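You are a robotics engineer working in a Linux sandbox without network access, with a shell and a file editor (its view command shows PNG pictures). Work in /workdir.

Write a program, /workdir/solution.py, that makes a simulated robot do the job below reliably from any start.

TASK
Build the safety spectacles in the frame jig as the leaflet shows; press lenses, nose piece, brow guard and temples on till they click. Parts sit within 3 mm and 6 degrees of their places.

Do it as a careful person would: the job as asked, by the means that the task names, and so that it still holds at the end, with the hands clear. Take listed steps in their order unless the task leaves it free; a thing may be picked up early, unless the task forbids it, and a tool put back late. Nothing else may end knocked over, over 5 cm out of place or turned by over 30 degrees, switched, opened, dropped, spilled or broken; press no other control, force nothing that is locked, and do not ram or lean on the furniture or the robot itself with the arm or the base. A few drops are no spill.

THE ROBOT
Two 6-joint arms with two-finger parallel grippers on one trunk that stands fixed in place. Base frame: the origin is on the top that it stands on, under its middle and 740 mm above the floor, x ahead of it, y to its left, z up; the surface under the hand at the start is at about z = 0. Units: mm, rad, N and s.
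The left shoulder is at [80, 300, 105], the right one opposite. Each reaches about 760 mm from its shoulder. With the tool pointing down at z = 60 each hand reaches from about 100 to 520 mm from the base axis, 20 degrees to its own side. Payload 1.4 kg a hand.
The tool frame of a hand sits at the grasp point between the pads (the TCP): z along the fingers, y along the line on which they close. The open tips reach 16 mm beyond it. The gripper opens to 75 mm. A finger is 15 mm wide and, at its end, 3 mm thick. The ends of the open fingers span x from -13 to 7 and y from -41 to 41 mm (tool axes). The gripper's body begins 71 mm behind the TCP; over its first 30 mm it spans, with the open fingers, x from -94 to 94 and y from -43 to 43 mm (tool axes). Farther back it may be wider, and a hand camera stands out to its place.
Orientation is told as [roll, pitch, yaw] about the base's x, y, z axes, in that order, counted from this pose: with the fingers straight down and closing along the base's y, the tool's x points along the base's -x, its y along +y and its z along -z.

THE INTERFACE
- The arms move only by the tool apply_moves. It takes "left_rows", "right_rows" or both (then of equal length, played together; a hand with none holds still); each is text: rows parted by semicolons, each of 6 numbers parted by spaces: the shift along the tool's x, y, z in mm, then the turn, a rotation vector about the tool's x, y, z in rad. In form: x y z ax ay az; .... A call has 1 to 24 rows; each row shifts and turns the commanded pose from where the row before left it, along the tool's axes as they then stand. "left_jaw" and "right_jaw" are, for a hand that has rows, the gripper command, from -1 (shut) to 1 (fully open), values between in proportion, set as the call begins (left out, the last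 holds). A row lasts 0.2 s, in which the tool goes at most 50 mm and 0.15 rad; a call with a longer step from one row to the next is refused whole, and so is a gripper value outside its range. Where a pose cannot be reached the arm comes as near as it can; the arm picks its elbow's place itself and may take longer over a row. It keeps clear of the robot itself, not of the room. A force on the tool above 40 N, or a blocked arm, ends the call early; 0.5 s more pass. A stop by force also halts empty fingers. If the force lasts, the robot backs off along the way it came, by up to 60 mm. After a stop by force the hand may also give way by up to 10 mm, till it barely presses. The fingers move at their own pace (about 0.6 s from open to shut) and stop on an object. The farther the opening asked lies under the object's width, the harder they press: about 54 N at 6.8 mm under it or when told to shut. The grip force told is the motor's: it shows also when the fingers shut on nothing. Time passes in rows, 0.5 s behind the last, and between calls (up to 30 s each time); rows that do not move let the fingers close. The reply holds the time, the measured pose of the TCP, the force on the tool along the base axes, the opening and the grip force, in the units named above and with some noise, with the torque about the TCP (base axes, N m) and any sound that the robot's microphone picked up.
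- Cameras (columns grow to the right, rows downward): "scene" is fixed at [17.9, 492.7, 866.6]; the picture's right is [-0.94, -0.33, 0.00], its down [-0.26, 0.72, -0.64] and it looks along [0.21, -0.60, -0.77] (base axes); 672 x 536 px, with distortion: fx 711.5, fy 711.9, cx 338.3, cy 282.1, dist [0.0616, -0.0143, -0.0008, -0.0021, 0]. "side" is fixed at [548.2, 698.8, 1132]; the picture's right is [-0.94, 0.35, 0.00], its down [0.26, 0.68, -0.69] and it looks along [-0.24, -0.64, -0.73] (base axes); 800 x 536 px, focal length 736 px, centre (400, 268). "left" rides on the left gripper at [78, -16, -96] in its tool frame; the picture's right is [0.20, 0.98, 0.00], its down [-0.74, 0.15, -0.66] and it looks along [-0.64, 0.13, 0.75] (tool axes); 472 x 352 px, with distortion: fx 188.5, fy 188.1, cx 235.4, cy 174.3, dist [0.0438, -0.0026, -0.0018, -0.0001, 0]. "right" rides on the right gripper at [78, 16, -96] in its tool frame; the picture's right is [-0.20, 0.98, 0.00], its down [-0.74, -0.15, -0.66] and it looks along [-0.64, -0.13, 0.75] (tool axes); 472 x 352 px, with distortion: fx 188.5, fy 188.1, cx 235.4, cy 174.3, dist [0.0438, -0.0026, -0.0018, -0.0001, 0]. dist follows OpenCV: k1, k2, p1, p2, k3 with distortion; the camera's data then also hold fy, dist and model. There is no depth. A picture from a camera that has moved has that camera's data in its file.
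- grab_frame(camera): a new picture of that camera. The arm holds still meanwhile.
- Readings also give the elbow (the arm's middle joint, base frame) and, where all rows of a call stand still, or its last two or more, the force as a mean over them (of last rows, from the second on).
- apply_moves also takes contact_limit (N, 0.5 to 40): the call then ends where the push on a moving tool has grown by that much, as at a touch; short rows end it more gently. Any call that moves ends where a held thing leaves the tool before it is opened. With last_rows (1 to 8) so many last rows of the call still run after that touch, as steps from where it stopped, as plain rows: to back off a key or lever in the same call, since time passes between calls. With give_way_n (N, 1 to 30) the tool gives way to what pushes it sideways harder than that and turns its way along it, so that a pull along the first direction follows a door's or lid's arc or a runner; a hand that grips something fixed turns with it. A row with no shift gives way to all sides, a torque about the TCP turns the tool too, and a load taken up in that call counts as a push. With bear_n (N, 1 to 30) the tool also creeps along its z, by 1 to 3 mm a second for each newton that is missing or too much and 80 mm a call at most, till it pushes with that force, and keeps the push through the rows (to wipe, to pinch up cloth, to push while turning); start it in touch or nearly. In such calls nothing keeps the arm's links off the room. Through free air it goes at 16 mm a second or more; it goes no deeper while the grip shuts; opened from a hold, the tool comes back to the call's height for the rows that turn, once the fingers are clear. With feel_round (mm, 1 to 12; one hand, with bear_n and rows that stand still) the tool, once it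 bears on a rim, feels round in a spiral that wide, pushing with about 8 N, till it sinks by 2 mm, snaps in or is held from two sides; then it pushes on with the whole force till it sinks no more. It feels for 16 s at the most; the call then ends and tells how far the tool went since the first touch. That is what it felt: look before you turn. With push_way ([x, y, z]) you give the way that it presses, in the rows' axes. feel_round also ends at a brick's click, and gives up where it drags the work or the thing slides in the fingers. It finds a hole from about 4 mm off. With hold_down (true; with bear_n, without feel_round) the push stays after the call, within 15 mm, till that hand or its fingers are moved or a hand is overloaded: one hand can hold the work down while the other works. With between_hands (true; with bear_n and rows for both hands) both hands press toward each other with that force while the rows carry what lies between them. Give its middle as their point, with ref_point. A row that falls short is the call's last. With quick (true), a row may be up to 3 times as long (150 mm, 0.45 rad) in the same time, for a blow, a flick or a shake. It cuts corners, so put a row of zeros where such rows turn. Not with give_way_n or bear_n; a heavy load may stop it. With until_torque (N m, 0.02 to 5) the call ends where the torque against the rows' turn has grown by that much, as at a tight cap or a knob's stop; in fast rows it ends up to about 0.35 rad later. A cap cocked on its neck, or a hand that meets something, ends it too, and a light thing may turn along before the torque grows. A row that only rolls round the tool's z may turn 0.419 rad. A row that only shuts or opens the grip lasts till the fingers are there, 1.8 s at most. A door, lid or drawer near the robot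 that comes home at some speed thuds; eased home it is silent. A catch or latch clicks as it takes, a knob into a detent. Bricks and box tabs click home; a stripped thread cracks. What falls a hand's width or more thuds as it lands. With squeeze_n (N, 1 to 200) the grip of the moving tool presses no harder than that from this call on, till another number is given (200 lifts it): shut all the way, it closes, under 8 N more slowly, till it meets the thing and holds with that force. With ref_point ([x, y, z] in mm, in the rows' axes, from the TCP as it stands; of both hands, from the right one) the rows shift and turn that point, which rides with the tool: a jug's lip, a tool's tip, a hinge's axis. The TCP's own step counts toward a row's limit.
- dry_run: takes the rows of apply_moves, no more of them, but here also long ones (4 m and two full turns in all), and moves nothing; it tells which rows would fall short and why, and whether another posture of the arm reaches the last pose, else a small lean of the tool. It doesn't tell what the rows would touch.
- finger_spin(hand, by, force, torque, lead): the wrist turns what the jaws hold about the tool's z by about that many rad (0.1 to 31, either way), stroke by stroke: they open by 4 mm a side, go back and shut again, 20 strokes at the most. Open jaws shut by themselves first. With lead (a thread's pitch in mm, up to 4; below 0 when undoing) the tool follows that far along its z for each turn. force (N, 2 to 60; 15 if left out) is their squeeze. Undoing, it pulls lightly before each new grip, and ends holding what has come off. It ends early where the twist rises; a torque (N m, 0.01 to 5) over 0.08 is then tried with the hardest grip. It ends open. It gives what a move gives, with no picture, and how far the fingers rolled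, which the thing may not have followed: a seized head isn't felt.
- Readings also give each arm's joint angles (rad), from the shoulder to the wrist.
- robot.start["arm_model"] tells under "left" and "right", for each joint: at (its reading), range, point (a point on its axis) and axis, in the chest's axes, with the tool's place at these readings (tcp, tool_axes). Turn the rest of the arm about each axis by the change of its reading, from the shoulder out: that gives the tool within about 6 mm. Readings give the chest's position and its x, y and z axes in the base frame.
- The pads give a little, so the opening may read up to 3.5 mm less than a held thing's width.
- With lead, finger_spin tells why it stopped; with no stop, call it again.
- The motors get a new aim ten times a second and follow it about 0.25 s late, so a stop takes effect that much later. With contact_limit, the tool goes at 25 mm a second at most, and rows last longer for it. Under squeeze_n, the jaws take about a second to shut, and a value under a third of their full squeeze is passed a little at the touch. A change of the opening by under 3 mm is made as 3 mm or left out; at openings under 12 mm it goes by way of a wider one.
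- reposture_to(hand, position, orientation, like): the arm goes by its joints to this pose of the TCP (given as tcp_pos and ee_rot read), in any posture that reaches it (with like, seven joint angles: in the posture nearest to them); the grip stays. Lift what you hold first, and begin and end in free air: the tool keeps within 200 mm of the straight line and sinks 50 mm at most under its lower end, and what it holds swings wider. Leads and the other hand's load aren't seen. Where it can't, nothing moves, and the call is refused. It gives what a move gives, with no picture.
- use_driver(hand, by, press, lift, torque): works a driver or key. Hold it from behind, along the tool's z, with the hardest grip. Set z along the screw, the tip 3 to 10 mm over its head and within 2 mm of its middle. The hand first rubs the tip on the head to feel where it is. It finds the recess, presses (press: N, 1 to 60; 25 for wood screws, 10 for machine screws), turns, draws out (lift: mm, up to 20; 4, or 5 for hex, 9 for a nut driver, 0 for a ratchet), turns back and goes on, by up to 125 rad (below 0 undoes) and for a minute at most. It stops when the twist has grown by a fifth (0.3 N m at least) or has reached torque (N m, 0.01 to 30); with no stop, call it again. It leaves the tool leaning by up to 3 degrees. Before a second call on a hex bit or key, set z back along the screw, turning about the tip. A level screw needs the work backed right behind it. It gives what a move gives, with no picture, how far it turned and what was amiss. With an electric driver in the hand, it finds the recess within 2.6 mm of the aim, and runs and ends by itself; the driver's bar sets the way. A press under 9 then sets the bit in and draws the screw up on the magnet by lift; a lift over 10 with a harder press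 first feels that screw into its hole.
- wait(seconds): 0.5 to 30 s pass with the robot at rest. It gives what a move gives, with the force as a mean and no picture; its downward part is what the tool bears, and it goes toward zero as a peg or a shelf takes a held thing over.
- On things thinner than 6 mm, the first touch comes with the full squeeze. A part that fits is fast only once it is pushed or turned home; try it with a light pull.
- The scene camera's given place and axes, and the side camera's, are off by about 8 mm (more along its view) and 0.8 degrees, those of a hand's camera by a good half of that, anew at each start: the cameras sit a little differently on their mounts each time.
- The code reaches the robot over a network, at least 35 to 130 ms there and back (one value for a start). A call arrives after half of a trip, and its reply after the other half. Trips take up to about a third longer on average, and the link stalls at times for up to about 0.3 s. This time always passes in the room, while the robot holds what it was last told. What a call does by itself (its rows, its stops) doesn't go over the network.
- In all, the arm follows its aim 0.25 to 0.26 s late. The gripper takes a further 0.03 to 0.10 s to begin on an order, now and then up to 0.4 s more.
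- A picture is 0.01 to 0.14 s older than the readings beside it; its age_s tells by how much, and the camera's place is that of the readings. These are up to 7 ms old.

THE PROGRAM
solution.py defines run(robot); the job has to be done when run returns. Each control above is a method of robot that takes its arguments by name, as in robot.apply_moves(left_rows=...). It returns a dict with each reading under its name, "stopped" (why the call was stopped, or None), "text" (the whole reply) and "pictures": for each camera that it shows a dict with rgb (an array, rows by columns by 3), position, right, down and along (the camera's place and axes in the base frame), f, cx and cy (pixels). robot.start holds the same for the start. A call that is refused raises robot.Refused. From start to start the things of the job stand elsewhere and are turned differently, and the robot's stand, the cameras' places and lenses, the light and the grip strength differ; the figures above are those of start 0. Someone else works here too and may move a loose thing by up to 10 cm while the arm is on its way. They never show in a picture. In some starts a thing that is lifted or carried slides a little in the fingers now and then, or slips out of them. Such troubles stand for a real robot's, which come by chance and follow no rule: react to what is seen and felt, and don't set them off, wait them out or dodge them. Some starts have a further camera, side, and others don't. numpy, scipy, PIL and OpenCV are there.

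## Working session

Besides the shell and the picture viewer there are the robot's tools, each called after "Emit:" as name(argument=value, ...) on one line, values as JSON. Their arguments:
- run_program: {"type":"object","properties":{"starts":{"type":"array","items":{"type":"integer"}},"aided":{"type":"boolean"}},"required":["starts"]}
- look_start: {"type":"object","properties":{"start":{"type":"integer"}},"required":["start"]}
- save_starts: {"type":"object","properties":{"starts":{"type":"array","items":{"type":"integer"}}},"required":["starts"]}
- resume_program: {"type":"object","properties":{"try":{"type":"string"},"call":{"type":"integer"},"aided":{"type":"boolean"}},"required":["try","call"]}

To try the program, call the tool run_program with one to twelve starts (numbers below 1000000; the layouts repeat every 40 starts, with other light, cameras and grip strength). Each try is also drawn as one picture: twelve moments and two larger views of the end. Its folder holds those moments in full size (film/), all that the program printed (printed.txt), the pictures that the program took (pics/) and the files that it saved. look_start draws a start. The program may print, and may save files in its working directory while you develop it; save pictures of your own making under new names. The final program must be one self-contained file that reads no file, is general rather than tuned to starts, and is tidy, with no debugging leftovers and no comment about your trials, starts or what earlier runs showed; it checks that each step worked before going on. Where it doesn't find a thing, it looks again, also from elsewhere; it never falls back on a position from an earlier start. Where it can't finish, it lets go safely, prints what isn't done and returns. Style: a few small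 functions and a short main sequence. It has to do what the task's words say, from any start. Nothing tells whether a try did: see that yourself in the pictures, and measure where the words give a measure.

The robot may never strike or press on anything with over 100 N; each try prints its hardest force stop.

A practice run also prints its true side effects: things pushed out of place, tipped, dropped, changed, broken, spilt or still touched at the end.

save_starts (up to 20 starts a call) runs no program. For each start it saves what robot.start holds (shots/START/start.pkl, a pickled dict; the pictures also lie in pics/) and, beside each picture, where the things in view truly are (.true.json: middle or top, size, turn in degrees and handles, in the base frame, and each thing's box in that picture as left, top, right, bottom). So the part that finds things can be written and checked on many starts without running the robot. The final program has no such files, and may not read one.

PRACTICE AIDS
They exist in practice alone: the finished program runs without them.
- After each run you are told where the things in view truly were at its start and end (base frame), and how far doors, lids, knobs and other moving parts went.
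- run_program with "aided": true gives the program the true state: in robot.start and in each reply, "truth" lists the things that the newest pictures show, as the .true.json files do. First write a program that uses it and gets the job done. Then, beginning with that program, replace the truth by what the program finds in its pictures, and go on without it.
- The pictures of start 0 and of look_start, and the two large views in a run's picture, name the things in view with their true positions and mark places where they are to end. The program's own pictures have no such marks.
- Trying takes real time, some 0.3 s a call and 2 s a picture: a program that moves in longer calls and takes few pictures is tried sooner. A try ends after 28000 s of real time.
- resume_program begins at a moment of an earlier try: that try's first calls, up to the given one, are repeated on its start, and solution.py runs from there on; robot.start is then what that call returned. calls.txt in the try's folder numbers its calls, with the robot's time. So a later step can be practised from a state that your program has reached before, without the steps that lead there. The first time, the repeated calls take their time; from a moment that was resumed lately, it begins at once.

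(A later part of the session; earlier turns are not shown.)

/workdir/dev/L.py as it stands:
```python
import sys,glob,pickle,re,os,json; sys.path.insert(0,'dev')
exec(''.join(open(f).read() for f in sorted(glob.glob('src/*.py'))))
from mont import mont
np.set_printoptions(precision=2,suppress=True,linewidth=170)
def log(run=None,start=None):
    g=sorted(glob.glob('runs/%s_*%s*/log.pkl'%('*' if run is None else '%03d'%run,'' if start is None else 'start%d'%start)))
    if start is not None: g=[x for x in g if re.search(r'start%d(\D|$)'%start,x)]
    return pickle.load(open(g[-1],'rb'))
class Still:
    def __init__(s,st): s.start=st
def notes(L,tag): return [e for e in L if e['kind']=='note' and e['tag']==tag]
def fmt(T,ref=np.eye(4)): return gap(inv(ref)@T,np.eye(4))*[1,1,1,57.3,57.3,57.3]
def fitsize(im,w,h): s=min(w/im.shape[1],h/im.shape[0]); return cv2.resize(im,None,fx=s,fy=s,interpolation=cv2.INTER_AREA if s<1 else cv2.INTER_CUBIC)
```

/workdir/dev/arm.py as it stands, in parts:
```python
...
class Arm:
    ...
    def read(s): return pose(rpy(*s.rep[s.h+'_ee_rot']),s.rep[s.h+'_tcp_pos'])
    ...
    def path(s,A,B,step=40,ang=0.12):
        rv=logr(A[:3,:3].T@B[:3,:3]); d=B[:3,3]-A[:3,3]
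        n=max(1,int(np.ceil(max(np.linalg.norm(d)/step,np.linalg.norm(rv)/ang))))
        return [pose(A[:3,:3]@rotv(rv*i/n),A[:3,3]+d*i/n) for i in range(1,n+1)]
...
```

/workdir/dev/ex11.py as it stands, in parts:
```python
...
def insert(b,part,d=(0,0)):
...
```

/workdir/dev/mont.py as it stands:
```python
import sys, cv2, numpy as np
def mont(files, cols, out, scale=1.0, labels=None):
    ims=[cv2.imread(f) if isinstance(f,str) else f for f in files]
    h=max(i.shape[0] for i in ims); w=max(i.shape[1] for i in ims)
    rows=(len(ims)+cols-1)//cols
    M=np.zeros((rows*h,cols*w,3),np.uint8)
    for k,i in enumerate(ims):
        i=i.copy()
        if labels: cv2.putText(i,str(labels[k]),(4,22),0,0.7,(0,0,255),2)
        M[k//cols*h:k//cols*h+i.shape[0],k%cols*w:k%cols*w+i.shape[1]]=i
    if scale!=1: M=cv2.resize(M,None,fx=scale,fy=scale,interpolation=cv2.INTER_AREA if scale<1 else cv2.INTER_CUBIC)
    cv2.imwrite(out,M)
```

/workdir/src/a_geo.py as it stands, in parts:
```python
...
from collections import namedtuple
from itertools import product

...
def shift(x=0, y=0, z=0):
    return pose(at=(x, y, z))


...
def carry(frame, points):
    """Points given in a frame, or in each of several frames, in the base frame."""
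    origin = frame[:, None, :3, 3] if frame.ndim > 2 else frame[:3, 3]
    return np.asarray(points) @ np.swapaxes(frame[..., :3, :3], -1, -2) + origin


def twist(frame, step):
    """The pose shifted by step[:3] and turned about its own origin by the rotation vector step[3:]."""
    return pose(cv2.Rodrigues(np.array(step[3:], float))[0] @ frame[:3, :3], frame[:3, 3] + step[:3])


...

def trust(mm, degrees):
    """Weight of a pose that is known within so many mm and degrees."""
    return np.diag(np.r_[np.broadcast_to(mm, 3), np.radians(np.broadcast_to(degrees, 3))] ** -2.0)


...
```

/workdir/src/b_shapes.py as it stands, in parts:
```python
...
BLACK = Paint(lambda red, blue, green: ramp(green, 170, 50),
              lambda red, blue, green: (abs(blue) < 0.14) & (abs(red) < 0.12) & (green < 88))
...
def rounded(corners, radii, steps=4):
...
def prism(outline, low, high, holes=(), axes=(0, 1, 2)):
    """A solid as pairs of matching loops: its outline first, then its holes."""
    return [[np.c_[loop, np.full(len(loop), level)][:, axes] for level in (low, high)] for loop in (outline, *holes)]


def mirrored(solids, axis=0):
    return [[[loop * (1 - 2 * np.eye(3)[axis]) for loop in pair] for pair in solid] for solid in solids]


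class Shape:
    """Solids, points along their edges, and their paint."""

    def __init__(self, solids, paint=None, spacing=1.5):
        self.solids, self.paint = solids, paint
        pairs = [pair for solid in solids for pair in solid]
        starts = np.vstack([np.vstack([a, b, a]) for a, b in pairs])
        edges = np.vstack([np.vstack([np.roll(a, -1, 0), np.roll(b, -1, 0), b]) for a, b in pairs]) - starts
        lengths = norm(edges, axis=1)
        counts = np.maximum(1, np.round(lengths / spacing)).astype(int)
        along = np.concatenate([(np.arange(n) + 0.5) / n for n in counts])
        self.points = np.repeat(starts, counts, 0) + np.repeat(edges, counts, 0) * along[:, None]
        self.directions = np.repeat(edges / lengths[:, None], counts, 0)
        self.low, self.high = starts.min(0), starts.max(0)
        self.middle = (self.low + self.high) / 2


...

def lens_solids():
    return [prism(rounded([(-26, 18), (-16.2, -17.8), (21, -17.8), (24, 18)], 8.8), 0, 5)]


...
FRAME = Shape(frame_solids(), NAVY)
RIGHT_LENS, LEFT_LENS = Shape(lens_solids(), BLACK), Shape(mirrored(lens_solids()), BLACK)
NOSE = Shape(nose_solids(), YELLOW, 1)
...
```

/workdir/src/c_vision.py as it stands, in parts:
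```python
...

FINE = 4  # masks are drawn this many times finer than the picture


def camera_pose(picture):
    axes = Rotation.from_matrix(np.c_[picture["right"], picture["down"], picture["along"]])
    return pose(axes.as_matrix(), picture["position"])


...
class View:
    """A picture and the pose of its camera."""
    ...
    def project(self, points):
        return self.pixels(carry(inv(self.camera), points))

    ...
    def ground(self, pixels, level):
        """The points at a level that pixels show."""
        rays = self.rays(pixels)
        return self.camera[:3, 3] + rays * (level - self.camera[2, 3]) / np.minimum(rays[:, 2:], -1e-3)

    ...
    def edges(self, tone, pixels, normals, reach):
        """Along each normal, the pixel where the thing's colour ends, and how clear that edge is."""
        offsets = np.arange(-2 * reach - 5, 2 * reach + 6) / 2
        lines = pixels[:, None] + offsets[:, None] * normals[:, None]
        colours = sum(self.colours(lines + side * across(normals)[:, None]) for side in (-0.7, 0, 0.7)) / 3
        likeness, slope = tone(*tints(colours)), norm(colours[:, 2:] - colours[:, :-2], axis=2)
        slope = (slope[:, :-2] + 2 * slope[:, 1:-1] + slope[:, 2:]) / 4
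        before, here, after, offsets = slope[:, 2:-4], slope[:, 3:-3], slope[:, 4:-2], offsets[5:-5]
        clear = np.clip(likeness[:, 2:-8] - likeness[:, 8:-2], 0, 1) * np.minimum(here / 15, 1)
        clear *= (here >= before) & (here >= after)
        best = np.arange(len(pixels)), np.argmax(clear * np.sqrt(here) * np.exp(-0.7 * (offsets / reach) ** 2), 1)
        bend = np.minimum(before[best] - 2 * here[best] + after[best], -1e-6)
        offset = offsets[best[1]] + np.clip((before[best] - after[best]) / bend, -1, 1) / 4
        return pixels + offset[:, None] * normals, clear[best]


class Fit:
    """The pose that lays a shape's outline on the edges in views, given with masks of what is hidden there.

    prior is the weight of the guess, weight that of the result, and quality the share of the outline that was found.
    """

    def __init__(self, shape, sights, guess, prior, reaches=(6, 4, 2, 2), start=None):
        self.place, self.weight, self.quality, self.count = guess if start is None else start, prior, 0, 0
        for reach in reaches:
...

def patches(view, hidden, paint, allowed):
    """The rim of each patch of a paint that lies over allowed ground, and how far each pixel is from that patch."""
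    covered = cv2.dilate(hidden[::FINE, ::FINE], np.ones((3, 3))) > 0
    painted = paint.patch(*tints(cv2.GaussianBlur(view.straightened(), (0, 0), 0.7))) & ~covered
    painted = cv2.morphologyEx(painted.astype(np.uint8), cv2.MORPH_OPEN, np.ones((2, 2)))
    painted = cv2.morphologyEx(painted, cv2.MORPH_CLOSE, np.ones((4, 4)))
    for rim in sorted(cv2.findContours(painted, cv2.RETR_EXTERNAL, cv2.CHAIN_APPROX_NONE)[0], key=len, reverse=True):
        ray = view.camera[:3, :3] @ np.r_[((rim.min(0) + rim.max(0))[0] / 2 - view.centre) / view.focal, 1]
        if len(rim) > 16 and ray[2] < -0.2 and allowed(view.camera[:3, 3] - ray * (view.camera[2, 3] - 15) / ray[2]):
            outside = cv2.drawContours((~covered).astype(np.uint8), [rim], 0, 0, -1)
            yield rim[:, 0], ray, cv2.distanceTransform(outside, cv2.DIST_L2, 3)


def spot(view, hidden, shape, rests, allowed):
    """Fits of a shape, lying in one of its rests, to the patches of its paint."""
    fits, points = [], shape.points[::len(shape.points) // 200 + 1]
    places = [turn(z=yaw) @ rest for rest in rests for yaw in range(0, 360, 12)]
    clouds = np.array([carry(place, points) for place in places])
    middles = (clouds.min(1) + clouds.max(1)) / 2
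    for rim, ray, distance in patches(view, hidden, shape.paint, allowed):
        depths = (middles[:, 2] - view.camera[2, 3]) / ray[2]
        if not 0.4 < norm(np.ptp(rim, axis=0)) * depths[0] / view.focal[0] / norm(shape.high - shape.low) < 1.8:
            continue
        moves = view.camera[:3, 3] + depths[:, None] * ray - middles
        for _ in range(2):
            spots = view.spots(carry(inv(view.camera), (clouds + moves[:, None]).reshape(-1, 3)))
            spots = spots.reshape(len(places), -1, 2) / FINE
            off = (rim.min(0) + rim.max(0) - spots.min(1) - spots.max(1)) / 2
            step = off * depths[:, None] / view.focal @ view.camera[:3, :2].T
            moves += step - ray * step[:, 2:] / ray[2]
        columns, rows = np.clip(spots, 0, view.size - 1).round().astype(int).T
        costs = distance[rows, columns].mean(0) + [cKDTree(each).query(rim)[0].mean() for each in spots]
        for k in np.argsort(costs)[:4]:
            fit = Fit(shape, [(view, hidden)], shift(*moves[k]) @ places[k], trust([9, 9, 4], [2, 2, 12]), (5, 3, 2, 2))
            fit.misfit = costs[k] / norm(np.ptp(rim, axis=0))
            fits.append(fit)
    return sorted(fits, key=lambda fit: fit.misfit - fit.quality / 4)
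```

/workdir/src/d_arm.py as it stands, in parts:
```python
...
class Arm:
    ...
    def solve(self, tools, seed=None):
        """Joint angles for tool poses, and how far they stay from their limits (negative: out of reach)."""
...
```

View /workdir/v/s2.png

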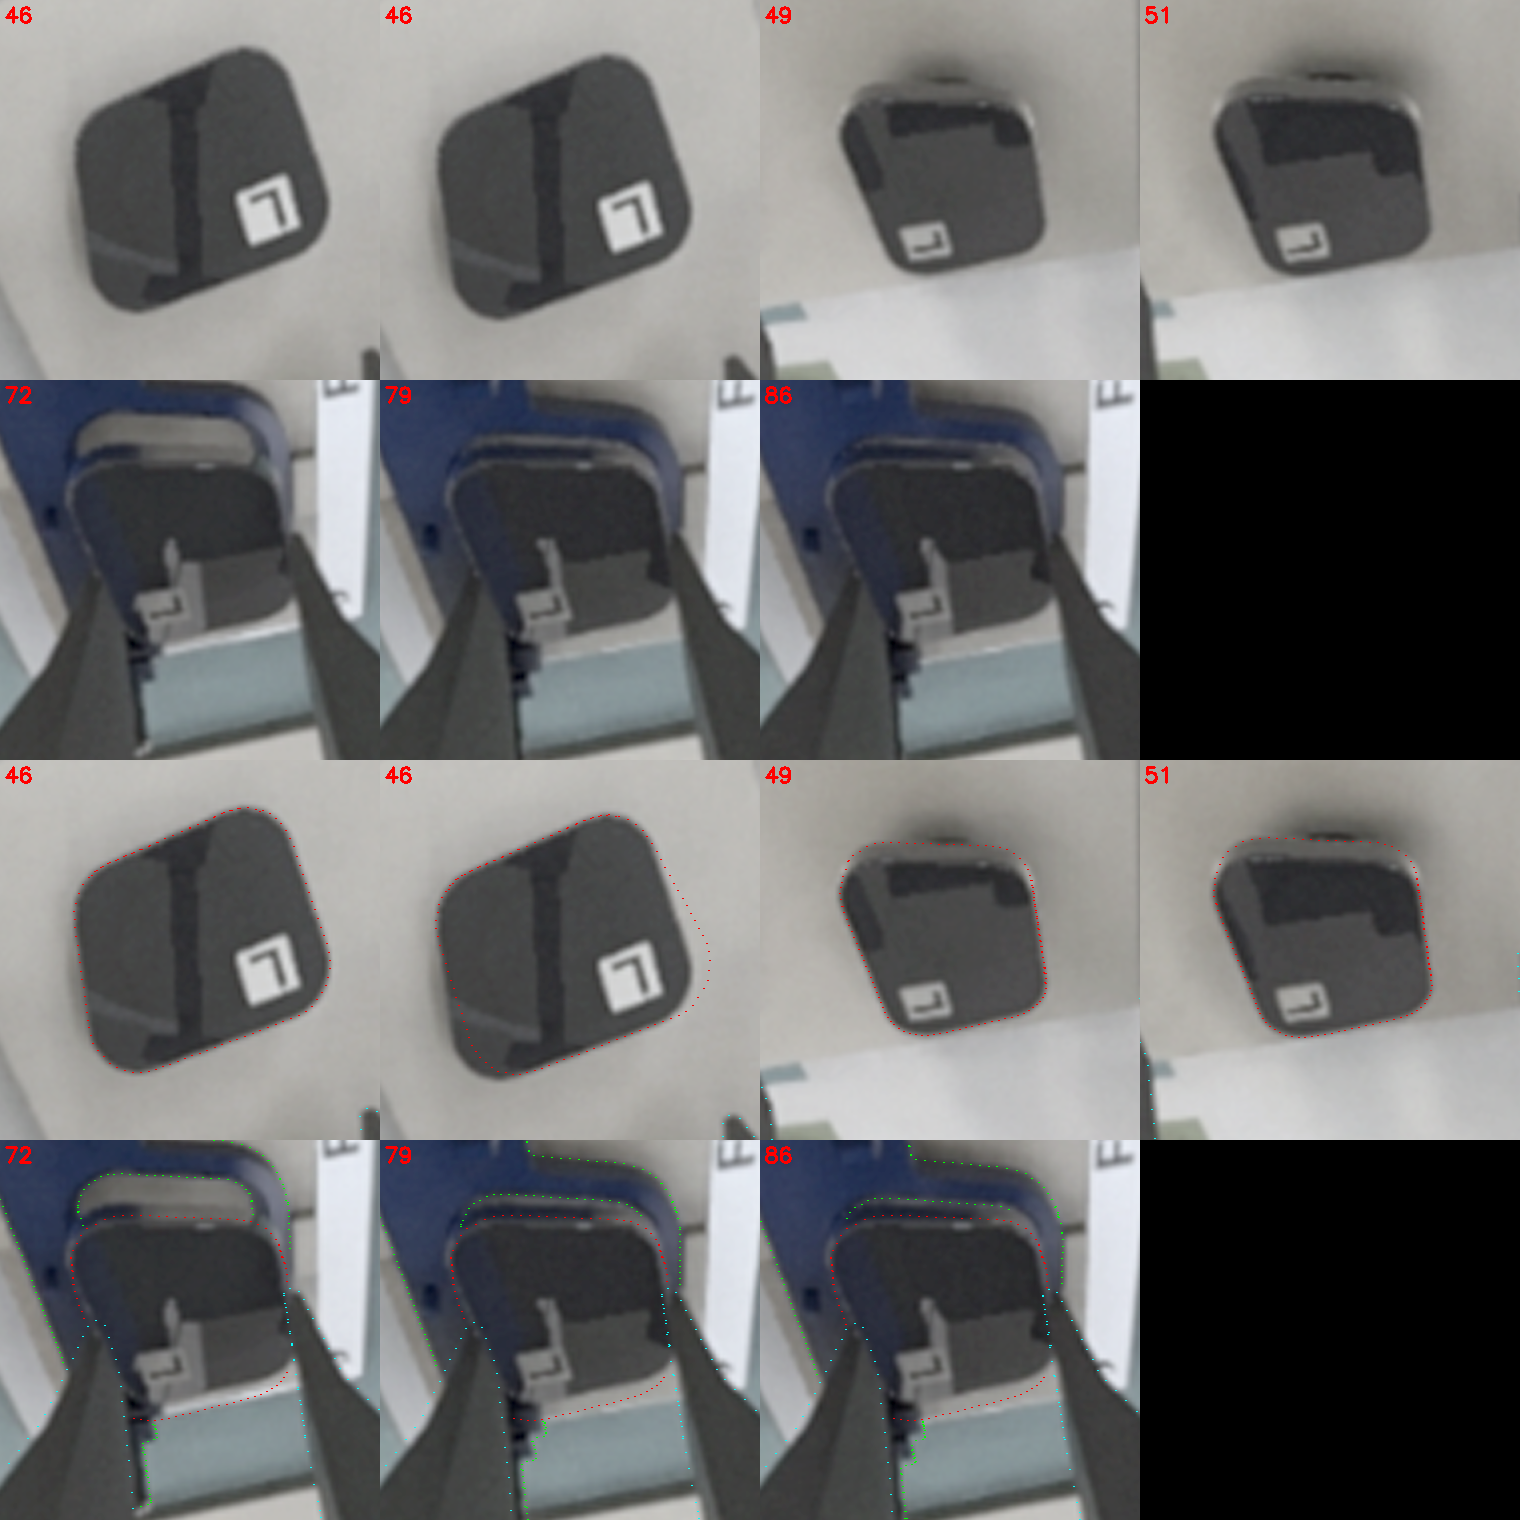

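```bash
cd /workdir; cp -r src /tmp/src_ctx3
python - <<'E'
import re
def sub(f,a,b,c=1):
    s=open(f).read(); assert s.count(a)>=1,(f,a); open(f,'w').write(s.replace(a,b) if c==0 else s.replace(a,b,c))
f='src/a_geo.py'
sub(f,'from itertools import product','from functools import partial\nfrom itertools import product')
sub(f,'rotation vector step[3:]."""','rotation vector step[3:6]."""')
sub(f,'np.array(step[3:], float)','np.array(step[3:6], float)')
sub(f,'''def trust(mm, degrees):
    """Weight of a pose that is known within so many mm and degrees."""
    return np.diag(np.r_[np.broadcast_to(mm, 3), np.radians(np.broadcast_to(degrees, 3))] ** -2.0)
''','''def doubt(mm, degrees):
    """The twist by which a pose may be off."""
    return np.r_[np.broadcast_to(mm, 3), np.radians(np.broadcast_to(degrees, 3))]
''')
f='src/b_shapes.py'
sub(f,'''    """Solids, points along their edges, and their paint."""

    def __init__(self, solids, paint=None, spacing=1.5):
        self.solids, self.paint = solids, paint
''','''    """Solids, points along their edges, their paint, and the face that shows it where the rest mirrors."""

    def __init__(self, solids, paint=None, spacing=1.5, face=None):
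        self.solids, self.paint, self.face = solids, paint, Shape(face, paint, spacing) if face else self
''')
sub(f,'''def lens_solids():
    return [prism(rounded([(-26, 18), (-16.2, -17.8), (21, -17.8), (24, 18)], 8.8), 0, 5)]
''','''def lens_shape(side):
    outline = rounded([(-26, 18), (-16.2, -17.8), (21, -17.8), (24, 18)], 8.8) * [side, 1]
    return Shape([prism(outline, 0, 6)], BLACK, face=[prism(outline, 5.8, 5.81)])
''')
sub(f,'Shape(lens_solids(), BLACK), Shape(mirrored(lens_solids()), BLACK)','lens_shape(1), lens_shape(-1)')
f='src/c_vision.py'
s=open(f).read()
a=s.index('class Fit:'); b=s.index('def patches(')
s=s[:a]+'''# hidden masks what covers the shape in the view; where gives the shape's pose for the values of a fit
Sight = namedtuple("Sight", "shape view hidden where")


class Fit:
    """The values, zero within their doubts, that lay the outlines of shapes on the edges in views.

    felt gives a further miss for the values. place is the first shape's pose; for each sight, counts holds how many
    points of the outline were found, and qualities their share.
    """

    def __init__(self, sights, doubts, reaches=(6, 4, 2, 2), start=(), felt=lambda values: 0):
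        self.sights, self.felt = sights, felt
        self.doubts = np.r_[doubts, [BLUR] * len(sights)]
        self.values = np.r_[start, np.zeros(len(self.doubts) - len(start))]
        for reach in reaches:
            self.matches = []
            for shape, view, hidden, where in sights:
                points, pixels, normals = view.outline(shape.face, where(self.values), hidden)
                self.matches.append((points, normals, *view.edges(shape.paint.tone, pixels, normals, reach)))
            for scale in (reach / 2, reach / 3, reach / 4):
                self.improve(scale)
        found = [(np.abs(misses) < 0.8) & (match[-1] > 0.08) for misses, match in zip(self.misses(), self.matches)]
        self.counts = np.array([each.sum() for each in found])
        self.qualities = self.counts / [max(len(each), 12) for each in found]
        self.place, self.quality, self.score = sights[0].where(self.values), self.qualities[0], self.counts @ self.qualities

    def misses(self, step=0):
        values = self.values + step
        return [((sight.view.project(carry(sight.where(values), points)) - edges) * normals).sum(1) + swell
                for sight, (points, normals, edges, _), swell in zip(self.sights, self.matches, values[-len(self.sights):])]

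    def improve(self, scale):
        steps = np.vstack([0 * self.doubts, np.diag(self.doubts) / 1000])
        misses, *moved = (np.concatenate([*self.misses(step), [self.felt(self.values + step)]]) for step in steps)
        slopes, clear = (moved - misses) * 1000, np.concatenate([match[-1] for match in self.matches])
        weights = np.minimum(3 * clear, 1) * (clear > 0.08) / (1 + (misses[:-1] / scale) ** 2) ** 2 / max(scale, 1) ** 2
        weighted = slopes * np.r_[weights, 1]
        pull = weighted @ misses + self.values / self.doubts
        self.values = self.values - self.doubts * np.linalg.solve(weighted @ slopes.T + np.eye(len(pull)), pull)


def around(mm):
    return np.vstack([np.zeros(3), mm * np.eye(3), -mm * np.eye(3)])


def best_fit(sights, doubts, starts, **options):
    """The best of the fits that begin at several values."""
    rough = max((Fit(sights, doubts, (10, 6, 3), start, **options) for start in starts), key=lambda fit: fit.score)
    return Fit(sights, doubts, (3, 2, 2), rough.values, **options)


def fit_near(shape, view, hidden, guess, doubts, mm):
    """The best fit of a shape from starts so many mm around a guess."""
    return best_fit([Sight(shape, view, hidden, partial(twist, guess))], doubts, around(mm))


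'''+s[b:]
s=s.replace('FINE = 4  # masks are drawn this many times finer than the picture','FINE = 4  # masks are drawn this many times finer than the picture\nBLUR = 0.4  # pixels by which an outline may seem to swell')
s=s.replace('''        offsets = np.arange(-2 * reach - 5, 2 * reach + 6) / 2
''','''        if not len(pixels):
            return pixels, np.zeros(0)
        offsets = np.arange(-2 * reach - 5, 2 * reach + 6) / 2
''')
s=s.replace('fits, points = [], shape.points[::len(shape.points) // 200 + 1]','fits, points = [], shape.face.points[::len(shape.face.points) // 200 + 1]')
s=s.replace('''            fit = Fit(shape, [(view, hidden)], shift(*moves[k]) @ places[k], trust([9, 9, 4], [2, 2, 12]), (5, 3, 2, 2))
''','''            sight = Sight(shape, view, hidden, partial(twist, shift(*moves[k]) @ places[k]))
            fit = Fit([sight], doubt([9, 9, 4], [2, 2, 12]), (5, 3, 2, 2))
''')
open(f,'w').write(s)
E
python - <<'E'
import sys; sys.path.insert(0,'/workdir/dev')
import os; os.chdir('/workdir')
from L import *
st=log(17,0)[0]['rep']; p=st['pictures']['scene']; v=View(p,camera_pose(p))
print(v.ground([(447,300),(488,308),(510,222),(470,215)],5))
cv2.imwrite('v/s.png',cv2.resize(p['rgb'][150:330,420:560,::-1],None,fx=4,fy=4,interpolation=cv2.INTER_CUBIC))
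E
```

```text
[[  87.63 -207.71    5.  ]
 [  24.91 -213.37    5.  ]
 [  28.07 -407.34    5.  ]
 [  95.45 -401.46    5.  ]]
```

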